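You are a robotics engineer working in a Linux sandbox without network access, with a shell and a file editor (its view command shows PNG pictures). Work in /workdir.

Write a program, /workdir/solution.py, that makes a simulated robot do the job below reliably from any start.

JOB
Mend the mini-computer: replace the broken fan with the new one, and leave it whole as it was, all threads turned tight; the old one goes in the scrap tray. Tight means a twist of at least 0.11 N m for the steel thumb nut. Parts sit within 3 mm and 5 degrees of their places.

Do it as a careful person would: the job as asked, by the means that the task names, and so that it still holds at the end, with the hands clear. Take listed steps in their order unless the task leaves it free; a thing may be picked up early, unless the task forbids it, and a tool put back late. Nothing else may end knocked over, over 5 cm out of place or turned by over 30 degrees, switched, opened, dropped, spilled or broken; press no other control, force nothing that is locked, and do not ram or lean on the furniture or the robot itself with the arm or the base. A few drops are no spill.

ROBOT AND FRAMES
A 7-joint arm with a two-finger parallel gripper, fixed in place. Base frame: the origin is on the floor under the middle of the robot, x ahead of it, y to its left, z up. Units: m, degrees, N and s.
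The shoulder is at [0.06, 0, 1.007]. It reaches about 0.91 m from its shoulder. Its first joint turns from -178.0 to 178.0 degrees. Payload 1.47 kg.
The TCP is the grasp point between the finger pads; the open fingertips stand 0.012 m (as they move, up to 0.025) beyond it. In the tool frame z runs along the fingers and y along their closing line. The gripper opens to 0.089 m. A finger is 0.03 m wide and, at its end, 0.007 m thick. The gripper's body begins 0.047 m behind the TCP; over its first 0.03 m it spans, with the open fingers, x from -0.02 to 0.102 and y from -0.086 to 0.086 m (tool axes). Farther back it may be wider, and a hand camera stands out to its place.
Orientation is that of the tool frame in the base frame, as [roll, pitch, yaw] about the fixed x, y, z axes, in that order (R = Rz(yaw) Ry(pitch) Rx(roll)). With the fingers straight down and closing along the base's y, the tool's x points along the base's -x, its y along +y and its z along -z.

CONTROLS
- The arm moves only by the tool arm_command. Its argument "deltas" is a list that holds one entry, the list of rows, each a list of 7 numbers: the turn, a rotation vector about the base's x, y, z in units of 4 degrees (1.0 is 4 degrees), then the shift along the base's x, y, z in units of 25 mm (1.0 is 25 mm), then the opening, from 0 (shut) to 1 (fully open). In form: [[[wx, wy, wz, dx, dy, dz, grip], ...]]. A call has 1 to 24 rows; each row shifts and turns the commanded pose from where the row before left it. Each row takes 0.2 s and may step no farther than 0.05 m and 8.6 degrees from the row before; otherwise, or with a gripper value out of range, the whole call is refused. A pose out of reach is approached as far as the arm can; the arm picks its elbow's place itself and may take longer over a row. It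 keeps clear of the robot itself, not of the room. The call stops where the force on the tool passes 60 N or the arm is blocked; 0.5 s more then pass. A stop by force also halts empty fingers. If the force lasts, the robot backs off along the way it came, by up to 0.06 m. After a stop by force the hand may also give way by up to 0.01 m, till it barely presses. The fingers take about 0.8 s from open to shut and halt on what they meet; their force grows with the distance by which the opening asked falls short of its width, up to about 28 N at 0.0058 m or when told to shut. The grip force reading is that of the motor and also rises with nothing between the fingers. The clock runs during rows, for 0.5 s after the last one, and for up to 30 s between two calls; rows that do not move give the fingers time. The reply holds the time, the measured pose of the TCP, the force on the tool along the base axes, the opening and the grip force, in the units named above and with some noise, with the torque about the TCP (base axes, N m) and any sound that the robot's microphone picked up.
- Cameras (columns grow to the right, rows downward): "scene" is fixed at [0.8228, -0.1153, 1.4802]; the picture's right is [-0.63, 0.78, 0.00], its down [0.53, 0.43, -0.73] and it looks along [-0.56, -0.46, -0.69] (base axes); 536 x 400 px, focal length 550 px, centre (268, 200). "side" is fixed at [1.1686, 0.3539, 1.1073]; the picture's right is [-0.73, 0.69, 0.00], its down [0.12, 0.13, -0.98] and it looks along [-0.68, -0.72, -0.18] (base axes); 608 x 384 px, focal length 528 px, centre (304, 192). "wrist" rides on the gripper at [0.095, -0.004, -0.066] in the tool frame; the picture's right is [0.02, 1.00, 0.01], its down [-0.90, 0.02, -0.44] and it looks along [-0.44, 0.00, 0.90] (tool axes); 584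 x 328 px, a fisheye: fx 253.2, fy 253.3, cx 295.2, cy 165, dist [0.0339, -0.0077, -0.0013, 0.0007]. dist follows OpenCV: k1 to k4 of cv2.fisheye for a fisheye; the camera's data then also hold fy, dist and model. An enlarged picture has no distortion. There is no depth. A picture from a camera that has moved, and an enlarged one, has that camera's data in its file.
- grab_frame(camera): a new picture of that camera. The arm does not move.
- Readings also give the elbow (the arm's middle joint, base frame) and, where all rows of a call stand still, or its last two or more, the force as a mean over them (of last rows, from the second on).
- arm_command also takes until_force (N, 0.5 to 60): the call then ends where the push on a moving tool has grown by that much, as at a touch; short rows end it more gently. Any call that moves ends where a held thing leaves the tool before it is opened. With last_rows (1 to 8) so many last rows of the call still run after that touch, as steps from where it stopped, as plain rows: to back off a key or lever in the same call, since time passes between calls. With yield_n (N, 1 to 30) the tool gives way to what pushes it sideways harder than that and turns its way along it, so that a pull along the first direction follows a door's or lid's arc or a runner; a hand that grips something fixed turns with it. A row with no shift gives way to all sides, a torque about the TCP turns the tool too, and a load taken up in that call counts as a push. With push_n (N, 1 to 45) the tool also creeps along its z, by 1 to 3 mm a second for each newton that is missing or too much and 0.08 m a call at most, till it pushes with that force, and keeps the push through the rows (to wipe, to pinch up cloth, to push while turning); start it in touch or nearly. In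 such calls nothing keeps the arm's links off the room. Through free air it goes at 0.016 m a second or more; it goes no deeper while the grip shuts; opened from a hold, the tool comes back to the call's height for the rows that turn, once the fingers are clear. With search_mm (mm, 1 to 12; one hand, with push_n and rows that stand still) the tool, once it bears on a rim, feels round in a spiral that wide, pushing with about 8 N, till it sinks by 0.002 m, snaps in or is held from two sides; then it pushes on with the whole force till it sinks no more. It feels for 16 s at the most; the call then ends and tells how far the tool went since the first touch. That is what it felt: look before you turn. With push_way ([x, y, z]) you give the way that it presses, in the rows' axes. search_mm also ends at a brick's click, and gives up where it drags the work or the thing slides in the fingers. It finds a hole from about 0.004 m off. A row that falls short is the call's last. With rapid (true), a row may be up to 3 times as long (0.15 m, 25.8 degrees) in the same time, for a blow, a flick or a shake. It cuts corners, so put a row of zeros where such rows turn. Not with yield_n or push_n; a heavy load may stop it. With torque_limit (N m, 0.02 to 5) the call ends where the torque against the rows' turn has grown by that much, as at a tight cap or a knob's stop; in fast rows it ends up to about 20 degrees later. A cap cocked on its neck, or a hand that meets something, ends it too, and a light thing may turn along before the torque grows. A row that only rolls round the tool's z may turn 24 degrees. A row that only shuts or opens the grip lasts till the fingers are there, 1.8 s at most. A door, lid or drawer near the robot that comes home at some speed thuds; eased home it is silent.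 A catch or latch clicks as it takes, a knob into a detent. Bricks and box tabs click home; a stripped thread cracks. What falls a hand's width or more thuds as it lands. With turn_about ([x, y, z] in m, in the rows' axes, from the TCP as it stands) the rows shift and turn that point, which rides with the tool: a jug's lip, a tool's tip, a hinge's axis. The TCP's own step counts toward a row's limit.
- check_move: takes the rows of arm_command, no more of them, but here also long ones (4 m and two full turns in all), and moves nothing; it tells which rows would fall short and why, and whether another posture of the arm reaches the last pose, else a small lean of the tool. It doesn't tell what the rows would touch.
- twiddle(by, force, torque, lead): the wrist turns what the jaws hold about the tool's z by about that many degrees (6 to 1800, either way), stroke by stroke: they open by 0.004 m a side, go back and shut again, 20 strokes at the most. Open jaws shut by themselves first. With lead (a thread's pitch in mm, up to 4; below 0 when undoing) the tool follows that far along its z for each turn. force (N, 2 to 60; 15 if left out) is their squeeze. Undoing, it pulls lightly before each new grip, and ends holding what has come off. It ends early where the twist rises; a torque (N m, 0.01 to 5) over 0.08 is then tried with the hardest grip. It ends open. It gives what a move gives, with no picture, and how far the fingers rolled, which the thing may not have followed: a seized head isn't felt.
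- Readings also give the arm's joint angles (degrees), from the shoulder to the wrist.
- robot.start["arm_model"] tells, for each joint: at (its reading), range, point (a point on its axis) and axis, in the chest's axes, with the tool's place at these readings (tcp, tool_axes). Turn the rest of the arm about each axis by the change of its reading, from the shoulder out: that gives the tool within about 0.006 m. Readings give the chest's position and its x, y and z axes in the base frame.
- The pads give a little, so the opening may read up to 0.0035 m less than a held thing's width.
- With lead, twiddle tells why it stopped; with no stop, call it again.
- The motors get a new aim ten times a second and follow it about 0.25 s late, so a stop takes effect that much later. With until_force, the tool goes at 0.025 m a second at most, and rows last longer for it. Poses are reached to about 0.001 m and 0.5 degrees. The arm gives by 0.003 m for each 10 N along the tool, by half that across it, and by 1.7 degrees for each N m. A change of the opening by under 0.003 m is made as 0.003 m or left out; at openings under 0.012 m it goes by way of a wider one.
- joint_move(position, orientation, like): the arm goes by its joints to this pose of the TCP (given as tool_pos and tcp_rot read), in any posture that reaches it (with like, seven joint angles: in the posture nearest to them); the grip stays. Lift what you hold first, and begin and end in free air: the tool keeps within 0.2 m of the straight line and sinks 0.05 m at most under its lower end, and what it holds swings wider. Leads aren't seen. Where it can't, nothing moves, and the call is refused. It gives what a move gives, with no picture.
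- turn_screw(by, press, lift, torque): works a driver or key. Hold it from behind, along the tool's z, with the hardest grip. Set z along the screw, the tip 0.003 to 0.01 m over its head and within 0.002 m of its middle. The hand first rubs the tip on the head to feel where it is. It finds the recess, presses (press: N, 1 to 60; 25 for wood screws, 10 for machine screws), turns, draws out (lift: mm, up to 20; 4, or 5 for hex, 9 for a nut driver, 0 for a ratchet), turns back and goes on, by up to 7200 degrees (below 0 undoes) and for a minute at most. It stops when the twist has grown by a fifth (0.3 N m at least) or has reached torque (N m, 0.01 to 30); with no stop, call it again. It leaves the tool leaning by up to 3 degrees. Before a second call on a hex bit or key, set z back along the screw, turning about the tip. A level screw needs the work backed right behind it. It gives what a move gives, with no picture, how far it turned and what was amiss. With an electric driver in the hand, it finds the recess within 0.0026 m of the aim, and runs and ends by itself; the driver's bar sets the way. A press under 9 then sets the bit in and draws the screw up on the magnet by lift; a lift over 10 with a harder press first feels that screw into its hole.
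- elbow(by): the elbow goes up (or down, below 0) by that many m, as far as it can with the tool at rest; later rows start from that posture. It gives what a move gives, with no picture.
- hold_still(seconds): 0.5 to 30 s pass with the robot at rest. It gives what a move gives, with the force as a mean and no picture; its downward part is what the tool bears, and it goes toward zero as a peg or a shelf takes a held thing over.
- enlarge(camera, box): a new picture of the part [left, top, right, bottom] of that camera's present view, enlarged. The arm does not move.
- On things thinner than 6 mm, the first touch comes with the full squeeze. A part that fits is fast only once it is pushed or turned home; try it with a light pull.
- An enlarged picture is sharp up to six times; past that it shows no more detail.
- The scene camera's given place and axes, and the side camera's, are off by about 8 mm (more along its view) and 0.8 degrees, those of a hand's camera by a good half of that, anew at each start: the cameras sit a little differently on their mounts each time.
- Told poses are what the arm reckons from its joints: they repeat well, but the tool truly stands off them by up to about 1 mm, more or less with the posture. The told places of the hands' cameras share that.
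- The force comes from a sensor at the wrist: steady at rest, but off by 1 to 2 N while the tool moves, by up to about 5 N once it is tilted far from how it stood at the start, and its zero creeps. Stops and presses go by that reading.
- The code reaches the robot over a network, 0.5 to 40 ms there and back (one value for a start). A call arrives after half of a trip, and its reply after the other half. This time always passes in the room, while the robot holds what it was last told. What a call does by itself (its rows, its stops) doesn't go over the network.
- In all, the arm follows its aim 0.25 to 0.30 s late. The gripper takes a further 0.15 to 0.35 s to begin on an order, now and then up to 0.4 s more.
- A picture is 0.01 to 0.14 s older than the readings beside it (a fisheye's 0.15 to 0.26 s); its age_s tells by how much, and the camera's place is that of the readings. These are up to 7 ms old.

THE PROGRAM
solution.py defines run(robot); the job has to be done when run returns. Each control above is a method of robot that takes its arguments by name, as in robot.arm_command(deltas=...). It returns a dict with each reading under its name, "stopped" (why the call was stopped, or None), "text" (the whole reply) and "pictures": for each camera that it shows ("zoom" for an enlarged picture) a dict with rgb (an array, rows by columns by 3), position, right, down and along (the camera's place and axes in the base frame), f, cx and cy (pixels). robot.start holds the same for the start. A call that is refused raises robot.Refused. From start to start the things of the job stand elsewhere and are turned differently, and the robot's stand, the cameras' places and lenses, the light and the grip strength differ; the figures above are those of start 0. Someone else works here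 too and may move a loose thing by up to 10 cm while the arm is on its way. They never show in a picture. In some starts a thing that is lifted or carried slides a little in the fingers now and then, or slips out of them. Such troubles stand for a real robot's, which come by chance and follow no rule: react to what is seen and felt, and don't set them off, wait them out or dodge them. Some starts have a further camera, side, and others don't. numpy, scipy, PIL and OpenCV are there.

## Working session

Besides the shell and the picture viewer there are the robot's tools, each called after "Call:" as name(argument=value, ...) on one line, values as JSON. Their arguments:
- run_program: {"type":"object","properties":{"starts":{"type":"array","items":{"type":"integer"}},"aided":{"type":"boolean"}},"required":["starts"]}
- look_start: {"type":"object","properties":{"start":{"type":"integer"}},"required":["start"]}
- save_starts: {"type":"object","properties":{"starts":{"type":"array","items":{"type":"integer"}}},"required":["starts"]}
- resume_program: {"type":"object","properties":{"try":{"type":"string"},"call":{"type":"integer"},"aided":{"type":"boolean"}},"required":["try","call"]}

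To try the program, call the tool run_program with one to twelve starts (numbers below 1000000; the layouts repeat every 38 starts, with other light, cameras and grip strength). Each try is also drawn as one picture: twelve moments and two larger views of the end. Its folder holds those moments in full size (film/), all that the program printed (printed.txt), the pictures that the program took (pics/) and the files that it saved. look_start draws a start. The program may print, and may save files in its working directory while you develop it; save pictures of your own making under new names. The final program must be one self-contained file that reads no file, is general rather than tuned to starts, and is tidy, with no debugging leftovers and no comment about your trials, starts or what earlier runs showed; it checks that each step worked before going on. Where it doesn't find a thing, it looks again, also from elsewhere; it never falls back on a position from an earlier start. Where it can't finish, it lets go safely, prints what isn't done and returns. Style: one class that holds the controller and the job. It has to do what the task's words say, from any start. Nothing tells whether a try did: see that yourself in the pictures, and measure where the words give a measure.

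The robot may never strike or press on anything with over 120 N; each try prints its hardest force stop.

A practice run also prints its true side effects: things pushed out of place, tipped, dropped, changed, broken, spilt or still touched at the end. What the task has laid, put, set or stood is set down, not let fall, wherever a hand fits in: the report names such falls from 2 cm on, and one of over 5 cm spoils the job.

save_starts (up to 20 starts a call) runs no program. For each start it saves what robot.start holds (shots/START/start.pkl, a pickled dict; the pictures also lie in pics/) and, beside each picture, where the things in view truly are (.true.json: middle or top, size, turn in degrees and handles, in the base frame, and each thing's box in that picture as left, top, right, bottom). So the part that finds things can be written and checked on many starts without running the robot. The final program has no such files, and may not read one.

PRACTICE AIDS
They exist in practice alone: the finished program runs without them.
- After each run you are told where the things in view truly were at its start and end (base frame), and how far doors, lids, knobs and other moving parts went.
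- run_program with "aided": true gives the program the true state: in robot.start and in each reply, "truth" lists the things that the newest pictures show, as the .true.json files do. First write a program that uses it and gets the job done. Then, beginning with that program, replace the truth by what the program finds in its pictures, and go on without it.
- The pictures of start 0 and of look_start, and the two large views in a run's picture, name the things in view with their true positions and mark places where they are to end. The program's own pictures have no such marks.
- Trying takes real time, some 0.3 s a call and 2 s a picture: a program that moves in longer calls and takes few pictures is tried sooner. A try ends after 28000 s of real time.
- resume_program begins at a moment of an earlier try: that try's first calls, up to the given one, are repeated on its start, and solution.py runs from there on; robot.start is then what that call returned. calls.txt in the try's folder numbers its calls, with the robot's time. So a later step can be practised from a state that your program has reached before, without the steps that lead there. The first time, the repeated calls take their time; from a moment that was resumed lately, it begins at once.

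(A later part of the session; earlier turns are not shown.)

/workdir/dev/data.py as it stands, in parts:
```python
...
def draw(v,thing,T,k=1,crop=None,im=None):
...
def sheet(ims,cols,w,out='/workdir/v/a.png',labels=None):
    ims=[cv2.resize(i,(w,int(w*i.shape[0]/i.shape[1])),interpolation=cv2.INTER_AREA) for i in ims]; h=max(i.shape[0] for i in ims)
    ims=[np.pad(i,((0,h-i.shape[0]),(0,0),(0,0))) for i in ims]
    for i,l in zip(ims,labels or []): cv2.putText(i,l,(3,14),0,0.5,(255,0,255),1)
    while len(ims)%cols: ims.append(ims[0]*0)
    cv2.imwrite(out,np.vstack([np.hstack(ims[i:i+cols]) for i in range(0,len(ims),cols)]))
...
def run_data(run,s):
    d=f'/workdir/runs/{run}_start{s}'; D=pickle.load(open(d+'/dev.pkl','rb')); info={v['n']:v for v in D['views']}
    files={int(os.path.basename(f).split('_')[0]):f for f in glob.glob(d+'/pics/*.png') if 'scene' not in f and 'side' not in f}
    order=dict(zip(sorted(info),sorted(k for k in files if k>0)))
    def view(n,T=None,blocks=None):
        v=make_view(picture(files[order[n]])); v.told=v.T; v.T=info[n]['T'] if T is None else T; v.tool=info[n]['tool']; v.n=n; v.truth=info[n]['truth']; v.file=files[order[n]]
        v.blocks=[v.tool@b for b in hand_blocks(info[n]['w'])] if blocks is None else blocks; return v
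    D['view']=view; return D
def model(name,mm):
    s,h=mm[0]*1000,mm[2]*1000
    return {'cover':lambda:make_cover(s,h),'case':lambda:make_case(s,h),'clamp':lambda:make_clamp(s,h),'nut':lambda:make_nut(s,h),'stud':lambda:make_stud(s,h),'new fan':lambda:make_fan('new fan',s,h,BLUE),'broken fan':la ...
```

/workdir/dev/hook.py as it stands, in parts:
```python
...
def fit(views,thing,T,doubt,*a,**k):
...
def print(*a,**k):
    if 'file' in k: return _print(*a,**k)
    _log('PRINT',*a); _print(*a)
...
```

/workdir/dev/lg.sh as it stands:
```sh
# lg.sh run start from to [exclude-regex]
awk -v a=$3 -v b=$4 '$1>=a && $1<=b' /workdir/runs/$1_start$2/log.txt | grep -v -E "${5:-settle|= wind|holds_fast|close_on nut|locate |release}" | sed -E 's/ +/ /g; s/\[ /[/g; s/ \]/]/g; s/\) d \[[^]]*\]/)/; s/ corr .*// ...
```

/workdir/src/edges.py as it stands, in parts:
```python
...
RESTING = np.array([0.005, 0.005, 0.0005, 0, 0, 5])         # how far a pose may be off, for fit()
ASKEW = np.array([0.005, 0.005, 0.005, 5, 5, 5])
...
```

```bash
cd /workdir && sh dev/lg.sh 027 3 654 740 "locate |release"; echo; sh dev/lg.sh 027 31 764 900 "locate |release" | head -70
```

```text
 654.7 fit new fan [446] q1.00 n196 (352.3 -536.0 699.3 y-10.4) TRUE d[-1.3 0. -0.3] dy 0.4
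 654.7 fit new fan [446] q1.00 n196 (352.3 -536.0 699.3 y-10.4) TRUE d[-1.3 0. -0.3] dy 0.4
 654.7 fit new fan [446] q1.00 n196 (352.1 -536.0 699.2 y-10.4 t0.2) TRUE d[-1.1 0. -0.2] dy 0.4
 654.7 = in_place new fan -> True tool (351.3 -535.0 776.9 y-10.3 t0.2) F[0.32 -0.4 0.27] Tq[0.06, 0.05, 0.01] w88.8 ff0
 654.7 install clamp 
 657.2 fit case [449] q0.87 n170 (330.5 -531.7 679.4 y-10.4) TRUE d[-0.5 -0.3 -0.4] dy 0.4
 657.2 fit case [449] q0.87 n170 (330.5 -531.7 679.4 y-10.4) TRUE d[-0.5 -0.3 -0.4] dy 0.4
 661.3 fit clamp [453] q0.61 n90 (314.0 -670.0 678.5 y-10.6) TRUE d[0. 0. 0.5] dy -0.4
 661.3 fit clamp [453] q0.61 n90 (314.0 -670.0 678.5 y-10.6) TRUE d[0. 0. 0.5] dy -0.4
 661.3 fit clamp [453] q0.91 n135 (312.7 -670.5 674.7 y-11.2 t5.2) TRUE d[1.3 0.5 4.3] dy 0.2
 661.3 = in_place clamp -> False tool (307.3 -650.8 758.8 y-10.3 t0.2) F[0.41 -0.37 0.23] Tq[0.05, 0.08, 0.01] w88.8 ff0
 661.3 seize clamp (312.3 -668.2 705.3 y-10.8 t4.9) 
 666.6 = settle (312.3 -668.2 718.9 y-10.8 t4.9) err [-0.7 -0.08 -0.07 -0.19 -0.02 0.27] F[0.38 -0.29 0.27]
 672.0 = settle (312.3 -668.2 705.3 y-10.8 t4.9) err [-0.3 0.22 0.47 -0.15 0.17 0.37] F[-0.88 -0.17 2.89]
 673.0 fit clamp [463] q0.72 n107 (312.1 -669.9 674.7 y-11.2 t5.2) TRUE d[1.9 -0.1 4.3] dy 0.2
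 673.0 fit clamp [463] q0.85 n124 (308.9 -669.1 675.2 y-10.7) TRUE d[5.1 -0.9 3.8] dy -0.3
 673.0 fit clamp [463] q0.92 n135 (313.6 -669.8 677.0 y-10.8 t2.8) TRUE d[0.4 -0.2 2.] dy -0.2
 673.0 !!! seize InterruptedError('the clamp is no longer where it was')
 673.0 PRINT Disturbed: the clamp is no longer where it was
 673.0 recover 
 678.3 install clamp 
 686.5 fit case [472] q0.90 n175 (330.3 -531.7 679.3 y-10.4) TRUE d[-0.3 -0.3 -0.3] dy 0.4
 686.5 fit case [472] q0.90 n175 (330.3 -531.7 679.3 y-10.4) TRUE d[-0.3 -0.3 -0.3] dy 0.4
 690.8 fit clamp [476] q0.84 n125 (310.3 -669.8 674.2 y-10.6) TRUE d[3.7 -0.2 4.8] dy -0.4
 690.8 fit clamp [476] q0.81 n120 (313.7 -670.4 674.6 y-10.6) TRUE d[0.3 0.4 4.4] dy -0.4
 690.8 fit clamp [476] q0.80 n131 (313.4 -670.4 675.1 y-11.0 t4.7) TRUE d[0.6 0.4 3.9] dy 0.0
 690.8 = in_place clamp -> False tool (302.9 -653.1 755.3 y-10.4) F[0.38 -0.26 0.41] Tq[0.06, 0.07, 0.0] w88.4 ff0
 690.8 seize clamp (307.7 -669.3 704.8 y-10.6 t6.0) 
 697.3 = settle (307.7 -669.3 718.3 y-10.6 t6.0) err [-0.02 -0.67 -0.1 -0.18 0.13 0.3] F[0.48 -0.24 0.42]
 701.5 = settle (307.7 -669.3 704.8 y-10.6 t6.0) err [0.28 0.13 0.54 -0.16 0.23 0.3] F[0.37 -0.25 0.75]
 702.5 fit clamp [486] q0.82 n122 (310.8 -669.2 676.0 y-10.6) TRUE d[3.2 -0.8 3.] dy -0.4
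 702.5 fit clamp [486] q0.77 n114 (313.9 -669.7 676.6 y-10.6) TRUE d[0.1 -0.3 2.4] dy -0.4
 702.5 fit clamp [486] q0.95 n139 (314.3 -669.7 677.8 y-10.7 t1.7) TRUE d[-0.3 -0.3 1.2] dy -0.3
 702.5 fit clamp [486] q0.90 n133 (310.9 -669.4 674.2 y-10.6) TRUE d[3.1 -0.6 4.8] dy -0.4
 705.8 !!! close_on InterruptedError('the fingers missed the clamp')
 705.8 PRINT Disturbed: the fingers missed the clamp
 705.8 recover 
 710.9 install clamp 
 717.9 fit case [496] q0.87 n170 (330.4 -531.9 679.2 y-10.4) TRUE d[-0.4 -0.1 -0.2] dy 0.4
 717.9 fit case [496] q0.87 n170 (330.4 -531.9 679.2 y-10.4) TRUE d[-0.4 -0.1 -0.2] dy 0.4
 721.1 fit clamp [499] q0.53 n79 (310.6 -671.0 672.7 y-9.8) TRUE d[3.4 1. 6.3] dy -0.2
 721.1 fit clamp [499] q0.52 n77 (310.6 -671.0 672.7 y-9.9) TRUE d[3.4 1. 6.3] dy -0.1
 721.1 fit clamp [499] q0.79 n129 (308.7 -671.7 668.1 y-10.6 t4.5) TRUE d[5.3 1.7 10.9] dy 0.6
 721.1 = in_place clamp -> False tool (304.9 -651.7 754.7 y-10.1 t0.3) F[0.43 -0.09 0.44] Tq[0.03, 0.09, 0.01] w88.8 ff0
 721.1 seize clamp (308.0 -669.7 698.8 y-10.2 t4.6) 
 726.6 = settle (308.0 -669.7 712.3 y-10.2 t4.6) err [-0.09 -0.19 -0.1 -0.1 0.08 0.22] F[0.51 0.01 0.31]
 729.9 !!! seize InterruptedError('something is in the way to the clamp')
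 729.9 PRINT Disturbed: something is in the way to the clamp
 729.9 recover 
 735.0 install clamp 

 764.8 fit new fan [470] q0.99 n194 (260.0 -677.0 684.2 y14.3) TRUE d[-1. -0. -0.2] dy -0.3
 764.8 fit new fan [470] q0.99 n194 (260.0 -677.0 684.2 y14.3) TRUE d[-1. -0. -0.2] dy -0.3
 764.8 fit new fan [470] q0.99 n194 (259.8 -677.0 684.1 y14.3 t0.2) TRUE d[-0.8 -0. -0.1] dy -0.3
 764.8 = in_place new fan -> True tool (257.5 -669.9 763.3 y14.3 t0.1) F[-0.25 -0.04 -0.22] Tq[0.04, 0.01, 0.0] w88.3 ff0
 764.8 install clamp 
 768.2 fit case [474] q0.86 n167 (239.9 -681.4 663.1 y14.2) TRUE d[0.1 -0.6 -1.1] dy -0.2
 768.2 fit case [474] q0.86 n167 (239.9 -681.4 663.1 y14.2) TRUE d[0.1 -0.6 -1.1] dy -0.2
 771.8 fit clamp [477] q0.96 n157 (102.7 -506.0 662.6 y14.3) TRUE d[-0.7 0. -0.6] dy -0.3
 771.8 fit clamp [477] q0.96 n157 (102.7 -506.0 662.6 y14.3) TRUE d[-0.7 0. -0.6] dy -0.3
 771.8 fit clamp [477] q0.96 n157 (101.8 -506.3 660.8 y14.3 t1.5) TRUE d[0.2 0.3 1.2] dy -0.3
 771.8 = in_place clamp -> False tool (103.3 -506.6 741.8 y14.3 t0.1) F[-0.1 -0.2 -0.14] Tq[0.06, 0.02, 0.0] w88.3 ff0
 771.8 seize clamp (102.7 -506.0 692.5 y14.3) 
 777.0 = settle (102.7 -506.0 707.0 y14.3) err [-0.13 -0.27 0.09 0.07 0.12 -0.01] F[-0.16 -0.35 -0.21]
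 780.3 = settle (102.7 -506.0 692.5 y14.3) err [-0.13 -0.57 0.23 0.07 0.12 -0.01] F[-0.28 -0.06 -0.14]
 781.4 fit clamp [485] q0.92 n151 (103.1 -505.9 662.3 y14.3) TRUE d[-1.1 -0.1 -0.3] dy -0.3
 781.4 fit clamp [485] q0.92 n151 (103.1 -505.9 662.3 y14.3) TRUE d[-1.1 -0.1 -0.3] dy -0.3
 781.4 fit clamp [485] q0.95 n155 (102.6 -506.1 661.6 y14.3 t0.7) TRUE d[-0.6 0.1 0.4] dy -0.3
 781.4 fit clamp [485] q0.93 n152 (103.4 -505.8 662.6 y14.3) TRUE d[-1.4 -0.2 -0.6] dy -0.3
 783.1 = close_on clamp tool (102.5 -506.6 692.7 y14.3 t0.1) F[-0.28 -0.06 -0.14] Tq[0.0, -0.02, -0.01] w11.2
 783.1 = take_up clamp in_hand [1.12 0. -30.14 -0.1 -0.1 0.]
 786.0 = lift tool (102.6 -506.6 708.7 y14.3 t0.1) F[-0.3 -0.12 -0.28] Tq[0.05, -0.03, -0.01] w11.2
 792.5 fit clamp [492] q0.90 n94 (259.0 -676.5 729.6 y14.2 t0.6) TRUE d[-0. -0.5 0.4] dy -0.2
 792.5 fit clamp [492] q0.93 n98 (258.8 -676.6 729.3 y14.2 t0.8) TRUE d[0.2 -0.4 0.7] dy -0.2
 792.5 fit clamp [492] q0.54 n57 (261.5 -676.1 726.3 y14.5 t4.6) TRUE d[-2.5 -0.9 3.7] dy -0.5
 792.5 fit clamp [492] q0.57 n61 (263.2 -675.7 726.8 y14.5 t3.5) TRUE d[-4.2 -1.3 3.2] dy -0.5
 792.5 = check_hold view492 in_hand [0.8 0.17 -31.24 -0.1 0.57 -0.07]
 792.5 fit case [492] q0.94 n118 (240.1 -681.4 662.8 y14.3) TRUE d[-0.1 -0.6 -0.8] dy -0.3
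 792.5 fit case [492] q0.94 n118 (240.2 -681.4 662.8 y14.3) TRUE d[-0.2 -0.6 -0.8] dy -0.3
 795.2 = settle (258.9 -676.9 742.8 y14.3 t0.6) err [0.27 -0.22 0.05 0.27 0.15 -0.02] F[-0.31 -0.12 -0.23]
 799.9 = lower_onto (259.9 -676.4 699.5 y14.3) 0.0120 -> 0.0005 tool (259.4 -677.4 731.3 y14.3 t0.6) F[0.1 0. 0.4] Tq[0.04, 0.03, 0.0] w11.2
 799.9 . 497 [0.2595, -0.6775, 0.7312] [0.78, 1.09, 2.8] [0.06, 0.06, 0.0] 0.0112
 801.5 . 498 [0.2595, -0.6775, 0.7312] [0.33, 1.13, 4.33] [0.0, 0.19, 0.0] 0.0112
 803.0 . 499 [0.2597, -0.6776, 0.731] [-0.25, 1.96, 6.71] [0.0, 0.24, 0.0] 0.0112
 804.6 . 500 [0.2597, -0.6776, 0.7309] [0.33, 2.65, 8.17] [0.05, 0.32, -0.01] 0.0112
 806.2 . 501 [0.2597, -0.6777, 0.7309] [0.39, 2.04, 9.93] [0.1, 0.35, -0.01] 0.0112
 807.7 . 502 [0.2597, -0.6777, 0.7309] [0.26, 2.46, 11.29] [0.13, 0.36, -0.01] 0.0112
 809.3 . 503 [0.2596, -0.6779, 0.7307] [-0.18, 4.03, 14.02] [0.13, 0.34, -0.03] 0.0112
 810.9 . 504 [0.2596, -0.6779, 0.7307] [-0.02, 2.77, 14.56] [0.15, 0.39, -0.03] 0.0112
 812.4 . 505 [0.2596, -0.6781, 0.7307] [-0.54, 4.56, 17.37] [0.16, 0.4, -0.05] 0.0112
 814.0 . 506 [0.2596, -0.6781, 0.7307] [-0.42, 3.32, 17.79] [0.15, 0.33, -0.02] 0.0112
 815.8 . 507 [0.2597, -0.6783, 0.7306] [-0.91, 4.96, 20.5] [0.21, 0.32, -0.05] 0.0112
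 817.3 . 508 [0.2597, -0.6783, 0.7306] [-0.96, 4.03, 21.03] [0.22, 0.37, -0.04] 0.0112
 819.1 . 509 [0.2597, -0.6783, 0.7306] [-1.16, 3.61, 22.93] [0.26, 0.37, -0.05] 0.0112
 820.6 . 510 [0.2599, -0.6786, 0.7307] [-1.75, 5.65, 25.69] [0.22, 0.36, -0.05] 0.0112
 822.2 . 511 [0.2594, -0.6786, 0.7312] [0.11, 0.14, 3.1] [-0.05, 0.03, -0.02] 0.0112
 824.6 . 512 [0.2593, -0.678, 0.7311] [1.56, -1.63, 1.8] [-0.04, -0.03, -0.02] 0.0112
 825.9 . 513 [0.2593, -0.6775, 0.7312] [0.52, -2.29, 0.41] [-0.05, -0.05, -0.01] 0.0112
 827.3 . 514 [0.2591, -0.6776, 0.7319] [0.06, -1.23, -0.45] [0.08, -0.04, -0.01] 0.0112
 828.7 . 515 [0.2592, -0.6776, 0.7332] [-0.09, -0.35, -0.32] [0.06, 0.0, -0.01] 0.0112
 830.0 = holds_fast -> False tool (259.2 -677.6 733.2 y14.2 t0.8) F[-0.09 -0.35 -0.32] Tq[0.06, 0.0, -0.01] w11.2
 830.0 = press_home -> False tool (259.2 -677.6 733.2 y14.2 t0.8) F[-0.09 -0.35 -0.32] Tq[0.06, 0.0, -0.01] w11.2
 833.9 fit clamp [520] q0.94 n99 (259.8 -676.5 727.5 y14.1 t0.2) TRUE d[-0.8 -0.5 -0.5] dy -0.1 tilt 1
 833.9 fit clamp [520] q0.95 n100 (259.6 -676.6 727.2 y14.1 t0.3) TRUE d[-0.6 -0.4 -0.2] dy -0.1 tilt 1
 833.9 fit clamp [520] q0.70 n75 (260.8 -676.5 723.6 y14.5 t6.0) TRUE d[-1.8 -0.5 3.4] dy -0.5 tilt 1
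 833.9 fit clamp [520] q0.54 n60 (265.6 -675.1 723.7 y14.3 t5.7) TRUE d[-6.6 -1.9 3.3] dy -0.3 tilt 1
 833.9 = check_hold view520 in_hand [0.83 0.24 -31. -0.1 0.82 -0.05]
 833.9 fit case [520] q0.95 n118 (240.1 -682.3 662.6 y14.2) TRUE d[-0.1 -0.7 -0.6] dy -0.2
 833.9 fit case [520] q0.95 n118 (240.1 -682.3 662.6 y14.2) TRUE d[-0.1 -0.7 -0.6] dy -0.2
 836.6 = settle (258.7 -678.0 742.3 y14.2 t0.8) err [0.18 -0.13 -0.54 0.09 0.05 -0.04] F[-0.09 -0.13 -0.1]
 841.0 = lower_onto (259.9 -677.4 699.4 y14.2) 0.0120 -> 0.0009 tool (259.0 -678.0 731.2 y14.2 t0.8) F[-0.3 0.5 0.2] Tq[-0.02, -0.08, -0.01] w11.2
 841.0 . 525 [0.2592, -0.6782, 0.7311] [0.33, 1.67, 3.0] [0.01, 0.05, 0.0] 0.0112
 842.6 . 526 [0.2592, -0.6783, 0.731] [0.3, 2.64, 4.45] [0.05, 0.08, -0.02] 0.0112
 844.1 . 527 [0.2593, -0.6782, 0.7308] [0.29, 2.42, 6.64] [-0.03, 0.15, -0.02] 0.0112
 845.7 . 528 [0.2593, -0.6784, 0.7307] [0.17, 3.21, 8.14] [-0.06, 0.19, -0.03] 0.0112
 847.3 . 529 [0.2593, -0.6784, 0.7307] [0.3, 2.04, 9.73] [-0.01, 0.2, -0.01] 0.0112
 848.9 . 530 [0.2593, -0.6784, 0.7307] [-0.01, 3.21, 11.46] [0.08, 0.17, -0.03] 0.0112
 850.4 . 531 [0.2593, -0.6785, 0.7307] [0.09, 2.04, 13.11] [0.13, 0.22, -0.01] 0.0112
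 852.0 . 532 [0.2592, -0.6787, 0.7306] [-0.17, 2.94, 14.62] [0.13, 0.21, -0.03] 0.0112
 853.5 . 533 [0.2592, -0.679, 0.7306] [-0.71, 4.62, 17.25] [0.16, 0.22, -0.04] 0.0112
 855.1 . 534 [0.2593, -0.679, 0.7306] [-0.5, 3.16, 17.89] [0.16, 0.17, -0.04] 0.0112
```

```bash
cd /workdir && for f in runs/0{18,19,26,27}_start*/log.txt; do echo -n "$f: "; grep -B1 -E "## .*(snap|click)" $f | head -2 | sed -E 's/ +/ /g' | cut -c1-130 | tr '\n' '|'; echo; done | grep -E "snap|click" | sed -E 's/\[[0-9.-]+, [0-9.-]+, 0\.[0-9]{3,4}\]//g' | cut -c1-210; sh dev/lg.sh 027 16 951 1090 "locate |release|fit case" | head -50
```

```text
runs/018_start7/log.txt:  721.9 . 476  [-3.66, 3.81, 11.93] [0.12, 0.06, -0.05] 0.0115| 723.4 ## 477 arm_command snap None  [-2.3, 2.8, 11.7] 0.0115|
runs/019_start10/log.txt:  663.8 . 444  [-0.21, 0.02, 5.23] [0.09, 0.06, 0.0] 0.0128| 665.4 ## 445 arm_command snap None  [0.7, -1.0, 6.1] 0.0128|
runs/019_start11/log.txt:  703.4 = lower_onto (485.1 -459.0 734.7 y5.7 t0.0) 0.0120 -> 0.0055 tool (485.8 -459.4 770.1 y5.4 t0.9) F[0.5 0.7 0.2] Tq[-0.05, 0| 703.4 ## 476 arm_command snap stopped in row 4: it s
runs/019_start13/log.txt:  693.0 = lower_onto (340.5 -553.0 725.5 y-15.9 t0.0) 0.0120 -> 0.0081 tool (340.4 -553.8 764.1 y-16.1 t1.0) F[0.2 0.7 0.6] Tq[-0.0| 693.0 ## 475 arm_command snap stopped in row 4: it s
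runs/019_start16/log.txt:  989.1 . 603  [-0.75, 2.05, 7.62] [-0.03, -0.06, -0.06] 0.0105| 990.7 ## 604 arm_command snap None  [-2.6, 3.5, 9.8] 0.0105|
runs/019_start17/log.txt:  770.0 = settle (358.8 -634.4 801.5 y-23.7 t3.5) -> None err [ 0.74 0.23 0.15 -0.08 0.32 0.23] F[-0.15 -0.55 -0.38]| 773.5 ## 497 arm_command snap stopped in row 5: the force on the to
runs/019_start5/log.txt:  685.1 = settle (272.4 -535.4 778.7 y-11.0 t0.5) -> None err [ 0.08 -0.27 0.51 0.14 0.18 0.2 ] F[ 0.15 0.02 -0.26]| 687.3 ## 469 arm_command snap stopped in row 10: the force on the too
runs/026_start13/log.txt:  777.2 . 534  [-0.73, 2.39, 5.29] [0.0, 0.23, 0.0] 0.0108| 778.7 ## 535 arm_command snap None  [-1.4, 3.3, 7.4] 0.0108|
runs/026_start8/log.txt:  788.5 = lower_onto (339.6 -497.1 819.9 y9.8 t0.0) 0.0120 -> 0.0067 tool (339.3 -497.4 856.7 y9.5 t0.4) F[0.1 0.3 0.4] Tq[-0.08, 0| 788.5 ## 522 arm_command snap stopped in row 4: it sa
runs/027_start5/log.txt:  724.2 = settle (272.1 -535.6 778.6 y-10.9 t0.8) -> None err [ 0.46 -0.55 -0.06 0.12 0.11 0.11] F[0.05 0.22 0.05]| 724.2 ## 488 arm_command snap stopped in row 15: the force on the tool
 951.1 !!! lift InterruptedError('the clamp is stuck')
 951.1 PRINT Disturbed: the clamp is stuck
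 951.1 recover 
 956.4 install clamp 
 964.4 ## 588 arm_command thud None [0.0713, -0.5551, 0.766] [-0.2, 0.4, 0.2] 0.0888
 969.5 search clamp 591 ['0.05 (69.0 -565.6 687.3 y-34.0)'] from (72.0 -554.6 687.3 y-30.5) 0.1s
 969.5 fit clamp [591] q0.00 n0 (72.1 -556.0 687.4 y-31.5) 
 969.5 fit clamp [591] q0.00 n0 (70.2 -566.5 687.5 y-34.9) 
 969.5 fit clamp [591] q0.00 n0 (82.1 -577.3 695.3 y-42.9 t59.9) 
 969.5 find clamp 
 974.8 search clamp 595 ['0.38 (157.0 -431.6 692.7 y-2.3)', '0.30 (209.0 -433.6 692.7 y-2.3)', '0.28 (104.0 -430.6 692.7 y-2.3)'] from (72.0 -554.6 692.7 y-30.5) 0.9s
 980.7 search clamp 599 ['0.91 (395.1 -560.7 692.7 y8.1)', '0.42 (448.1 -550.7 692.7 y11.6)', '0.42 (419.1 -672.7 692.7 y8.1)'] from (396.1 -599.7 692.7 y-30.5) 1.0s
 980.7 fit clamp [599] q0.82 n134 (395.4 -560.6 692.7 y9.6) TRUE d[-0.4 -1.4 8.3] dy 0.4
 987.2 fit clamp [603] q0.70 n114 (394.1 -560.8 693.4 y9.4) TRUE d[0.9 -1.2 7.6] dy 0.6
 987.2 fit clamp [603] q0.81 n133 (391.0 -561.4 694.6 y9.4) TRUE d[4. -0.6 6.4] dy 0.6
 987.2 fit clamp [603] q0.90 n147 (392.6 -561.2 696.3 y9.5 t0.5) TRUE d[2.4 -0.8 4.7] dy 0.5
 987.2 = in_place clamp -> False tool (395.1 -560.7 769.0 y9.4 t0.3) F[-0.35 0.36 0.16] Tq[-0.04, -0.04, 0.02] w88.8 ff0
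 987.2 seize clamp (389.7 -561.6 724.8 y9.4 t3.0) 
 994.8 = settle (389.7 -561.6 738.6 y9.4 t3.0) err [0.09 0.3 -0.27 -0.08 -0.11 -0.15] F[-0.37 0.52 0.05]
1002.5 = settle (389.7 -561.6 724.8 y9.4 t3.0) err [-0.01 -0.2 1.85 -0.11 0.08 -0.25] F[-1.82 4.54 9.07]
1003.5 fit clamp [617] q0.85 n140 (392.4 -561.8 697.0 y9.7) TRUE d[2.6 -0.2 4.] dy 0.3
1003.5 fit clamp [617] q0.85 n139 (390.4 -562.1 695.6 y9.7) TRUE d[4.6 0.1 5.4] dy 0.3
1003.5 fit clamp [617] q0.82 n120 (388.5 -562.5 695.0 y9.7 t2.7) TRUE d[6.5 0.5 6.] dy 0.3
1003.5 fit clamp [617] q0.85 n140 (390.6 -562.0 694.6 y9.7) TRUE d[4.4 -0. 6.4] dy 0.3
1003.5 ## 618 arm_command None stopped in row 1: the force on the tool passed its limit at 60 N (the readings are from after the stop); the commanded pose is now the meas
1004.7 !!! close_on InterruptedError('stopped in row 1: the force on the tool passed its limit at 60 N (the readings are from after the stop); the commanded pose is now t
1004.7 PRINT Disturbed: stopped in row 1: the force on the tool passed its limit at 60 N (the readings are from after the stop); the commanded pose is now the measured on
1004.7 recover 
1009.9 install clamp 
1019.0 fit clamp [630] q0.42 n66 (391.7 -563.5 693.8 y11.6) TRUE d[4.3 -1.5 7.2] dy -2.6
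1019.0 fit clamp [630] q0.86 n141 (391.5 -565.1 693.3 y9.4) TRUE d[4.5 0.1 7.7] dy -0.4
1019.0 fit clamp [630] q0.91 n149 (390.6 -565.2 691.9 y9.4 t0.5) TRUE d[5.4 0.2 9.1] dy -0.4
1019.0 = in_place clamp -> False tool (390.4 -562.1 771.9 y9.6 t0.5) F[-0.19 0.25 0.21] Tq[-0.03, -0.03, 0.01] w88.8 ff0
1019.0 seize clamp (388.9 -565.5 724.0 y9.4 t6.0) 
1026.6 = settle (388.9 -565.5 737.8 y9.4 t6.0) err [0.3 0.04 0.01 0.07 0.21 0.17] F[-0.41 0.53 0.35]
1030.0 !!! seize InterruptedError('something is in the way to the clamp')
1030.0 PRINT Disturbed: something is in the way to the clamp
1030.0 recover 
1035.3 install clamp 
1043.6 fit clamp [649] q0.00 n0 (392.0 -565.4 694.0 y8.2) TRUE d[5. -19.6 7.] dy 3.8
1043.6 fit clamp [649] q0.84 n138 (393.0 -586.1 692.8 y11.7) TRUE d[4. 1.1 8.2] dy 0.3
1043.6 fit clamp [649] q0.88 n145 (392.7 -586.1 692.2 y11.7 t0.5) TRUE d[4.3 1.1 8.8] dy 0.3
1043.6 = in_place clamp -> False tool (391.5 -565.1 770.7 y9.5 t0.1) F[-0.17 0.14 0.3] Tq[-0.01, -0.02, 0.03] w88.8 ff0
1043.6 seize clamp (393.0 -586.1 722.4 y11.7) 
1050.9 ## 655 arm_command None stopped in row 2: the force on the tool passed its limit at 80 N (the readings are from after the stop); the commanded pose is now the meas
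1051.8 !!! settle InterruptedError('stopped in row 2: the force on the tool passed its limit at 80 N (the readings are from after the stop); the commanded pose is now the
1051.8 PRINT Disturbed: stopped in row 2: the force on the tool passed its limit at 80 N (the readings are from after the stop); the commanded pose is now the measured on
1051.8 recover 
1057.8 install clamp 
1065.5 fit clamp [666] q0.87 n142 (393.3 -586.0 692.7 y11.6) TRUE d[4.7 -0. 8.3] dy 0.4
```

```bash
cd /workdir && cat dev/pv.py | head -30; python dev/pv.py 2 700 027:3:453:d 027:16:558:d
```

```text
# pv.py cols width run:start:view[:crop] ...   draws the best fits of that view
exec(open('/workdir/dev/data.py').read())
ims=[]
for a in sys.argv[3:]:
    run,s,n,*c=a.split(':'); D=run_data(run,s); v=D['view'](int(n)); im=np.ascontiguousarray(v.rgb[:,:,::-1])
    fs=[f for f in D['fits'] if f['views'][0][0]==int(n)]
    for name in (dict.fromkeys(f['name'] for f in fs) if c else []):
        f=max((f for f in fs if f['name']==name),key=lambda f:f['q'])
        th=make_tray(1) if name=='scrap tray' else model(name,f['mm']); im=draw(D['view'](*f['views'][0]),th,f['T'],im=im)
    ims.append(im)
sheet(ims,int(sys.argv[1]),int(sys.argv[2]),labels=sys.argv[3:])
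```

View /workdir/v/a.png

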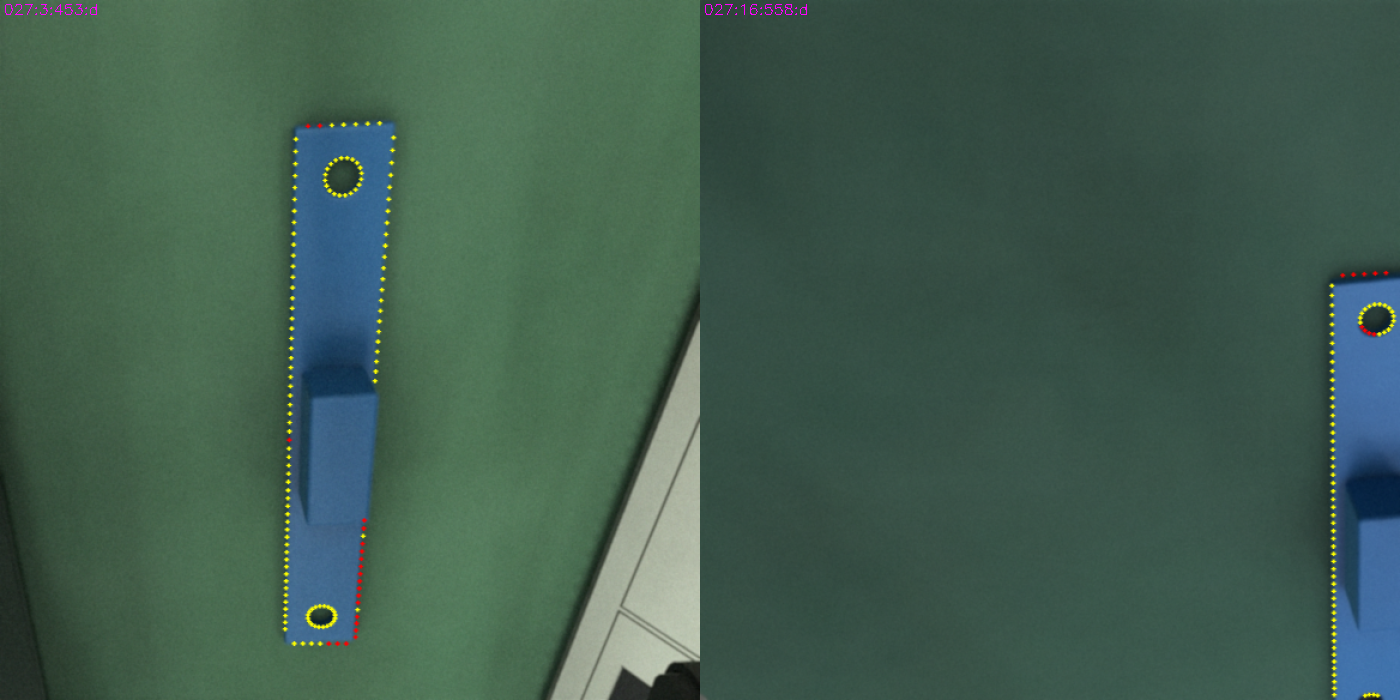

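View /workdir/runs/027_start16/film.png

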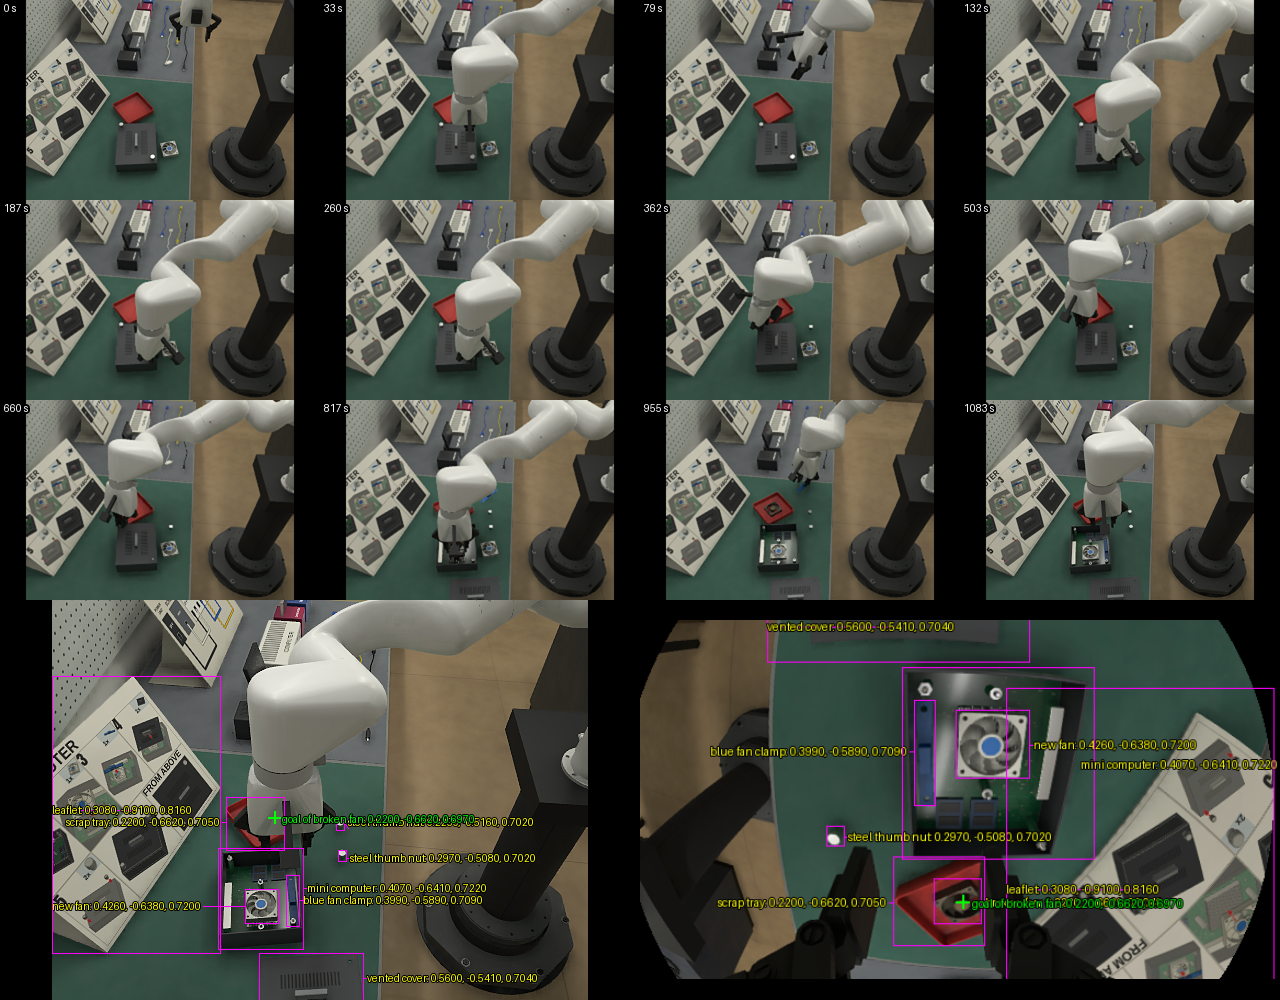

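```bash
cd /workdir && ls runs/027_start16/film | head -20; grep -E "^ *(57[0-9]|58[0-9]) " runs/027_start16/calls.txt | cut -c1-200; ls runs/027_start16/pics | tail -42 | tr '\n' ' '; grep -E "^ *9(4|5|6)[0-9]\." runs/027_start16/log.txt | cut -c1-200 | head -14
```

```text
00_0s.png
01_33s.png
02_79s.png
03_132s.png
04_187s.png
05_260s.png
06_362s.png
07_503s.png
08_660s.png
09_817s.png
10_955s.png
11_1083s.png
570 938.2 s enlarge
571 939.9 s arm_command
572 942.9 s arm_command
573 945.2 s arm_command
574 947.2 s arm_command
575 948.4 s arm_command
576 949.1 s arm_command
577 949.9 s arm_command
578 951.1 s arm_command
579 953.1 s hold_still
580 954.9 s arm_command
581 956.4 s arm_command
582 958.6 s arm_command
583 959.4 s arm_command
584 962.4 s arm_command
585 963.4 s hold_still
586 964.4 s hold_still
587 964.4 s enlarge
588 967.3 s arm_command
589 968.4 s arm_command
566_zoom.json 566_zoom.png 570_zoom.json 570_zoom.png 581_zoom.json 581_zoom.png 588_zoom.json 588_zoom.png 602_zoom.json 602_zoom.png 606_zoom.json 606_zoom.png 609_zoom.json 609_zoom.png 612_zoom.json 612_zoom.png 624_zoom.json 624_zoom.png 642_zoom.json 642_zoom.png 646_zoom.json 646_zoom.png 650_zoom.json 650_zoom.png 654_zoom.json 654_zoom.png 658_zoom.json 658_zoom.png 672_zoom.json 672_zoom.png 683_zoom.json 683_zoom.png 686_zoom.json 686_zoom.png 702_zoom.json 702_zoom.png 705_zoom.json 705_zoom.png 719_zoom.json 719_zoom.png 723_zoom.json 723_zoom.png  945.2    release 0.6873 
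 951.1    !!! lift InterruptedError('the clamp is stuck')
 951.1  PRINT Disturbed: the clamp is stuck
 951.1  recover 
 956.4  install clamp 
 956.4    locate case 
 964.4     fit case [587] q0.73 n141 (400.4 -614.0 692.7 y7.8 t0.0) d [-0.14 -0.32  0.02  0.    0.    0.01] TRUE d[-0.4  0.   0.3] dyaw 0.2 tilt 0
 964.4     fit case [587] q0.73 n141 (400.4 -614.0 692.7 y7.8 t0.0) d [-0.14 -0.32  0.02  0.    0.    0.01] TRUE d[-0.4  0.   0.3] dyaw 0.2 tilt 0
 964.4    locate clamp 
 964.4     ## 588 arm_command thud None [0.0713, -0.5551, 0.766] [-0.2, 0.4, 0.2] 0.0888
 969.5     search clamp 591 ['0.05 (69.0 -565.6 687.3 y-34.0 t0.0)'] from (72.0 -554.6 687.3 y-30.5 t0.0) 0.1s
 969.5     fit clamp [591] q0.00 n0 (72.1 -556.0 687.4 y-31.5 t0.0) d [ 0.8  -1.07  0.09  0.    0.   -0.98] 
 969.5     fit clamp [591] q0.00 n0 (70.2 -566.5 687.5 y-34.9 t0.0) d [ 1.49  0.01  0.14  0.    0.   -0.95] 
 969.5     fit clamp [591] q0.00 n0 (82.1 -577.3 695.3 y-42.9 t59.9) d [17.47 -2.32  7.99 -8.92 59.26 -0.48] 
```

```bash
cd /workdir && python dev/pv.py 2 600 027:16:570 027:16:587 && python -c "
import cv2,numpy as np
a=cv2.imread('v/a.png'); b=cv2.imread('runs/027_start16/film/10_955s.png'); print(b.shape)
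b=cv2.resize(b[60:220,250:410],(600,600),interpolation=cv2.INTER_CUBIC)
cv2.imwrite('v/a.png',np.hstack([a[:600],b]))"
```

```text
(400, 640, 3)
```

View /workdir/v/a.png

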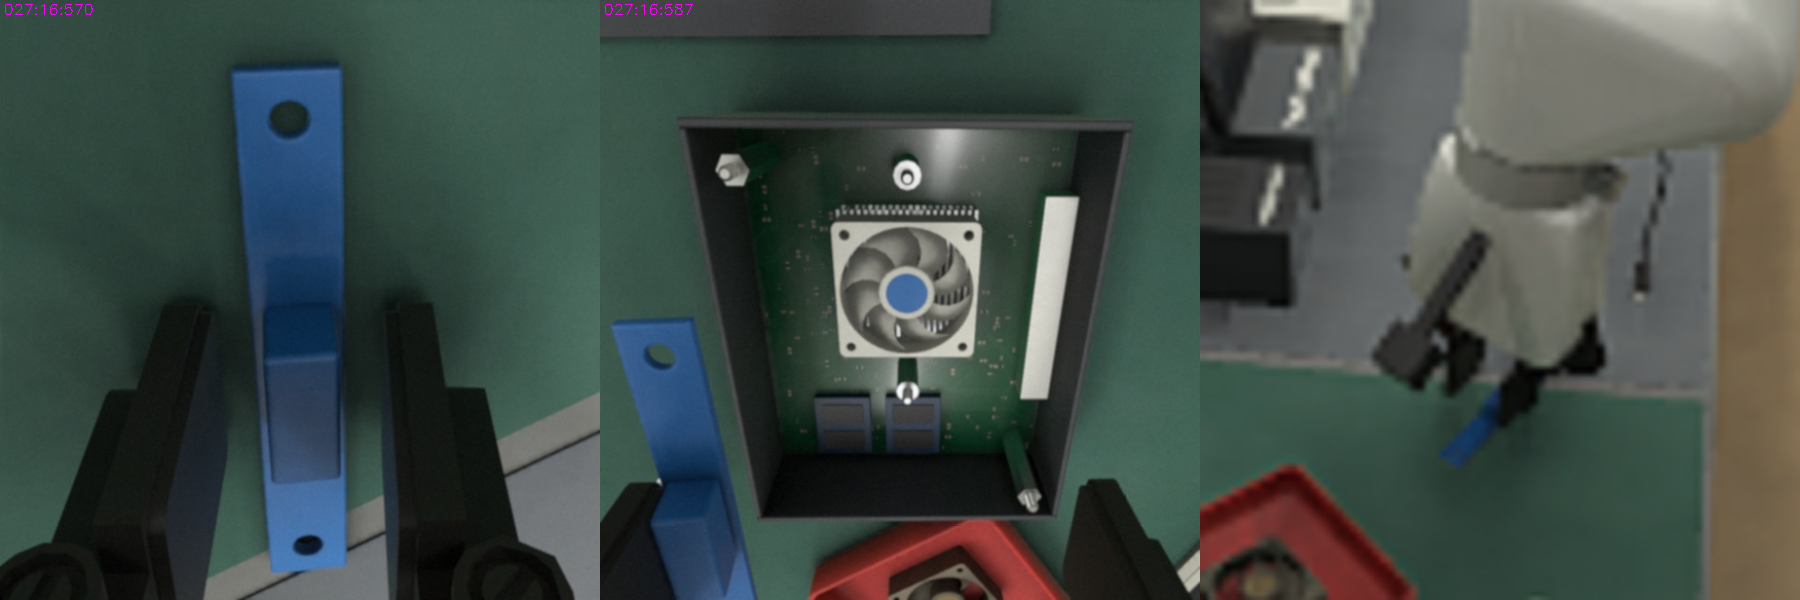

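```bash
cd /workdir
cat dev/data.py dev/ed.py; cat > /tmp/t.py <<'E'
exec(open('/workdir/dev/data.py').read())
D=run_data('027','3')
fs=[f for f in D['fits'] if f['views'][0][0]==453]
f=fs[0]; v=D['view'](*f['views'][0]); th=model('clamp',f['mm'])
ims=[]
for dbt,sc in ((RESTING,0),(RESTING*[1,1,0,0,0,1],0.01),(RESTING*[1,1,0,0,0,1],0.02)):
    r=fit([v],th,f['T0'],dbt,scale=sc); print(r.quality,r.scale,r.T[:3,3]); ims.append(draw(v,th,r.T@np.diag([r.scale,r.scale,1,1])))
sheet([i[80:,150:450] for i in ims[:2]],2,450)
E
python /tmp/t.py
```

```text
import glob, json, pickle, os, sys, time
SURE=0.6
def load_src(*names):
    for n in names: exec(compile(open(f'/workdir/src/{n}.py').read(),n,'exec'),globals())
load_src('geom','scene0','edges','things')
def picture(f):
    d=json.load(open(f[:-4]+'.json')); d['rgb']=cv2.imread(f)[:,:,::-1]; return d
def survey(s,run='012'):
    d=f'/workdir/runs/{run}_start{s}'; meta=pickle.load(open(d+'/meta.pkl','rb'))
    fs=[f for f in sorted(glob.glob(d+'/pics/*.png')) if '/000_' not in f]
    out=[]
    for m,f in zip(meta,fs):
        v=make_view(picture(f),blocks=[m['tool']@b for b in hand_blocks(m['w'])]); v.tool=m['tool']; v.tag=m['tag']; v.truth=m['truth']; v.meta=m; v.file=f; out.append(v)
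    return out
def truth(vs,name):
    for v in vs:
        r=[t for t in v.truth if t['name']==name]
        if len(r)==(2 if 'nut' in name else 1): return r if 'nut' in name else r[0]
def rect(v,T,hx,hy,res):
    xs=np.arange(-hx,hx,res)+res/2; ys=np.arange(hy,-hy,-res)-res/2
    X,Y=np.meshgrid(xs,ys); px=project(v,apply(T,np.dstack([X,Y,0*X]))).astype(np.float32)
    return cv2.remap(v.rgb,px[...,0],px[...,1],cv2.INTER_CUBIC)
def ticks(im,hx,hy,res,step=0.01):
    im=np.ascontiguousarray(im[:,:,::-1])
    for k in range(-20,21):
        c=int(round((k*step+hx)/res)); r=int(round((hy-k*step)/res))
        cv2.line(im,(c,0),(c,12),(0,255,255)); cv2.putText(im,str(round(k*step*1000)),(c-8,24),0,0.4,(0,255,255))
        cv2.line(im,(0,r),(12,r),(0,255,255)); cv2.putText(im,str(round(k*step*1000)),(14,r+4),0,0.4,(0,255,255))
        for j in range(-20,21): cv2.circle(im,(c,int(round((hy-j*step)/res))),1,(0,255,255),-1)
    return im
STARTS=[0,1,2,3,9,15,17,20,29,31,32,34]
def old(run,n):
    f=glob.glob(f'/workdir/runs/{run}_start0/pic{n:02d}*.pkl')[0]; d=pickle.load(open(f,'rb'))
    T=pose(d['p']); T[:3,:3]=d['R']; v=make_view(d['pic']); v.tool=T; v.truth=d['truth']; v.file=f; return v

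def draw(v,thing,T,k=1,crop=None,im=None):
    if im is None: im=cv2.resize(np.ascontiguousarray(v.rgb[:,:,::-1]),None,fx=k,fy=k,interpolation=cv2.INTER_CUBIC)
    sh=in_sight(v,thing,T,v.T)
    if len(sh):
        px=project(v,apply(T,sh[:,:3]))
        m=find_edges(v,sh,T,v.T,0.0006); miss=np.sum((project(v,apply(T,m.shape[:,:3]))-m.pixels)*m.across,1); good={tuple(p) for p in m.shape[:,:3][np.abs(miss)<m.close]}
        for p,q in zip(px,sh): cv2.circle(im,tuple(np.rint(((p+0.5)*k-0.5)*8).astype(int)),10,(0,255,255) if tuple(q[:3]) in good else (0,0,255),-1,cv2.LINE_AA,3)
        if crop:
            c=(px.min(0)+px.max(0))/2*k; r=(px.max(0)-px.min(0)).max()*k*crop/2
            im=cv2.getRectSubPix(im,(int(2*r),int(2*r)),tuple(map(float,c)))
    return im
def sheet(ims,cols,w,out='/workdir/v/a.png',labels=None):
    ims=[cv2.resize(i,(w,int(w*i.shape[0]/i.shape[1])),interpolation=cv2.INTER_AREA) for i in ims]; h=max(i.shape[0] for i in ims)
    ims=[np.pad(i,((0,h-i.shape[0]),(0,0),(0,0))) for i in ims]
    for i,l in zip(ims,labels or []): cv2.putText(i,l,(3,14),0,0.5,(255,0,255),1)
    while len(ims)%cols: ims.append(ims[0]*0)
    cv2.imwrite(out,np.vstack([np.hstack(ims[i:i+cols]) for i in range(0,len(ims),cols)]))
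np.set_printoptions(precision=2,suppress=True,linewidth=200)
def vec(T): return np.r_[T[:3,3]*1000,Rotation.from_matrix(T[:3,:3]).as_rotvec(degrees=True)]
def resid(v,thing,T,reach=0.0008):
    "rows of shape + residual in mm (at the point's depth) along the picture's normal"
    sh=in_sight(v,thing,T,v.T); m=find_edges(v,sh,T,v.T,reach); P=apply(T,m.shape[:,:3])
    r=-np.sum((project(v,P)-m.pixels)*m.across,1)*((P-v.T[:3,3])@v.T[:3,2])/v.f[0]*1000
    idx={tuple(p):i for i,p in enumerate(sh[:,:3])}
    return sh[[idx[tuple(p)] for p in m.shape[:,:3]]],r
def run_data(run,s):
    d=f'/workdir/runs/{run}_start{s}'; D=pickle.load(open(d+'/dev.pkl','rb')); info={v['n']:v for v in D['views']}
    files={int(os.path.basename(f).split('_')[0]):f for f in glob.glob(d+'/pics/*.png') if 'scene' not in f and 'side' not in f}
    order=dict(zip(sorted(info),sorted(k for k in files if k>0)))
    def view(n,T=None,blocks=None):
        v=make_view(picture(files[order[n]])); v.told=v.T; v.T=info[n]['T'] if T is None else T; v.tool=info[n]['tool']; v.n=n; v.truth=info[n]['truth']; v.file=files[order[n]]
        v.blocks=[v.tool@b for b in hand_blocks(info[n]['w'])] if blocks is None else blocks; return v
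    D['view']=view; return D
def model(name,mm):
    s,h=mm[0]*1000,mm[2]*1000
    return {'cover':lambda:make_cover(s,h),'case':lambda:make_case(s,h),'clamp':lambda:make_clamp(s,h),'nut':lambda:make_nut(s,h),'stud':lambda:make_stud(s,h),'new fan':lambda:make_fan('new fan',s,h,BLUE),'broken fan':lambda:make_fan('broken fan',s,h,BRIGHT)}[name]()
import re
def sub(path,old,new):
    s=open(path).read(); assert s.count(old)==1,(s.count(old),old); open(path,'w').write(s.replace(old,new))
def method(name,new,path='/workdir/src/job.py'):
    "replace a whole method (or delete it)"
    s=open(path).read(); m=re.search(r'^    def %s\(.*?(?=^    def |^    # ---|^    @|^\ndef |\Z)'%name,s,re.S|re.M); assert m,name
    open(path,'w').write(s[:m.start()]+(new.strip('\n')+'\n\n' if new else '')+s[m.end():])
def func(name,new,path):
    s=open(path).read(); m=re.search(r'^def %s\(.*?(?=^def |^# ---|^class |\Z)'%name,s,re.S|re.M); assert m,name
    end=s[m.end():]; open(path,'w').write(s[:m.start()]+(new.strip('\n')+('\n\n\n' if end else '\n') if new else '')+end)
J='/workdir/src/job.py'; TH='/workdir/src/things.py'; ED='/workdir/src/edges.py'; GE='/workdir/src/geom.py'; HK='/workdir/dev/hook.py'
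0.6054421768707483 1.0 [ 0.31 -0.67  0.68]
0.6122448979591837 0.9937276737603316 [ 0.31 -0.67  0.68]
0.6122448979591837 0.9934512095691039 [ 0.31 -0.67  0.68]
```

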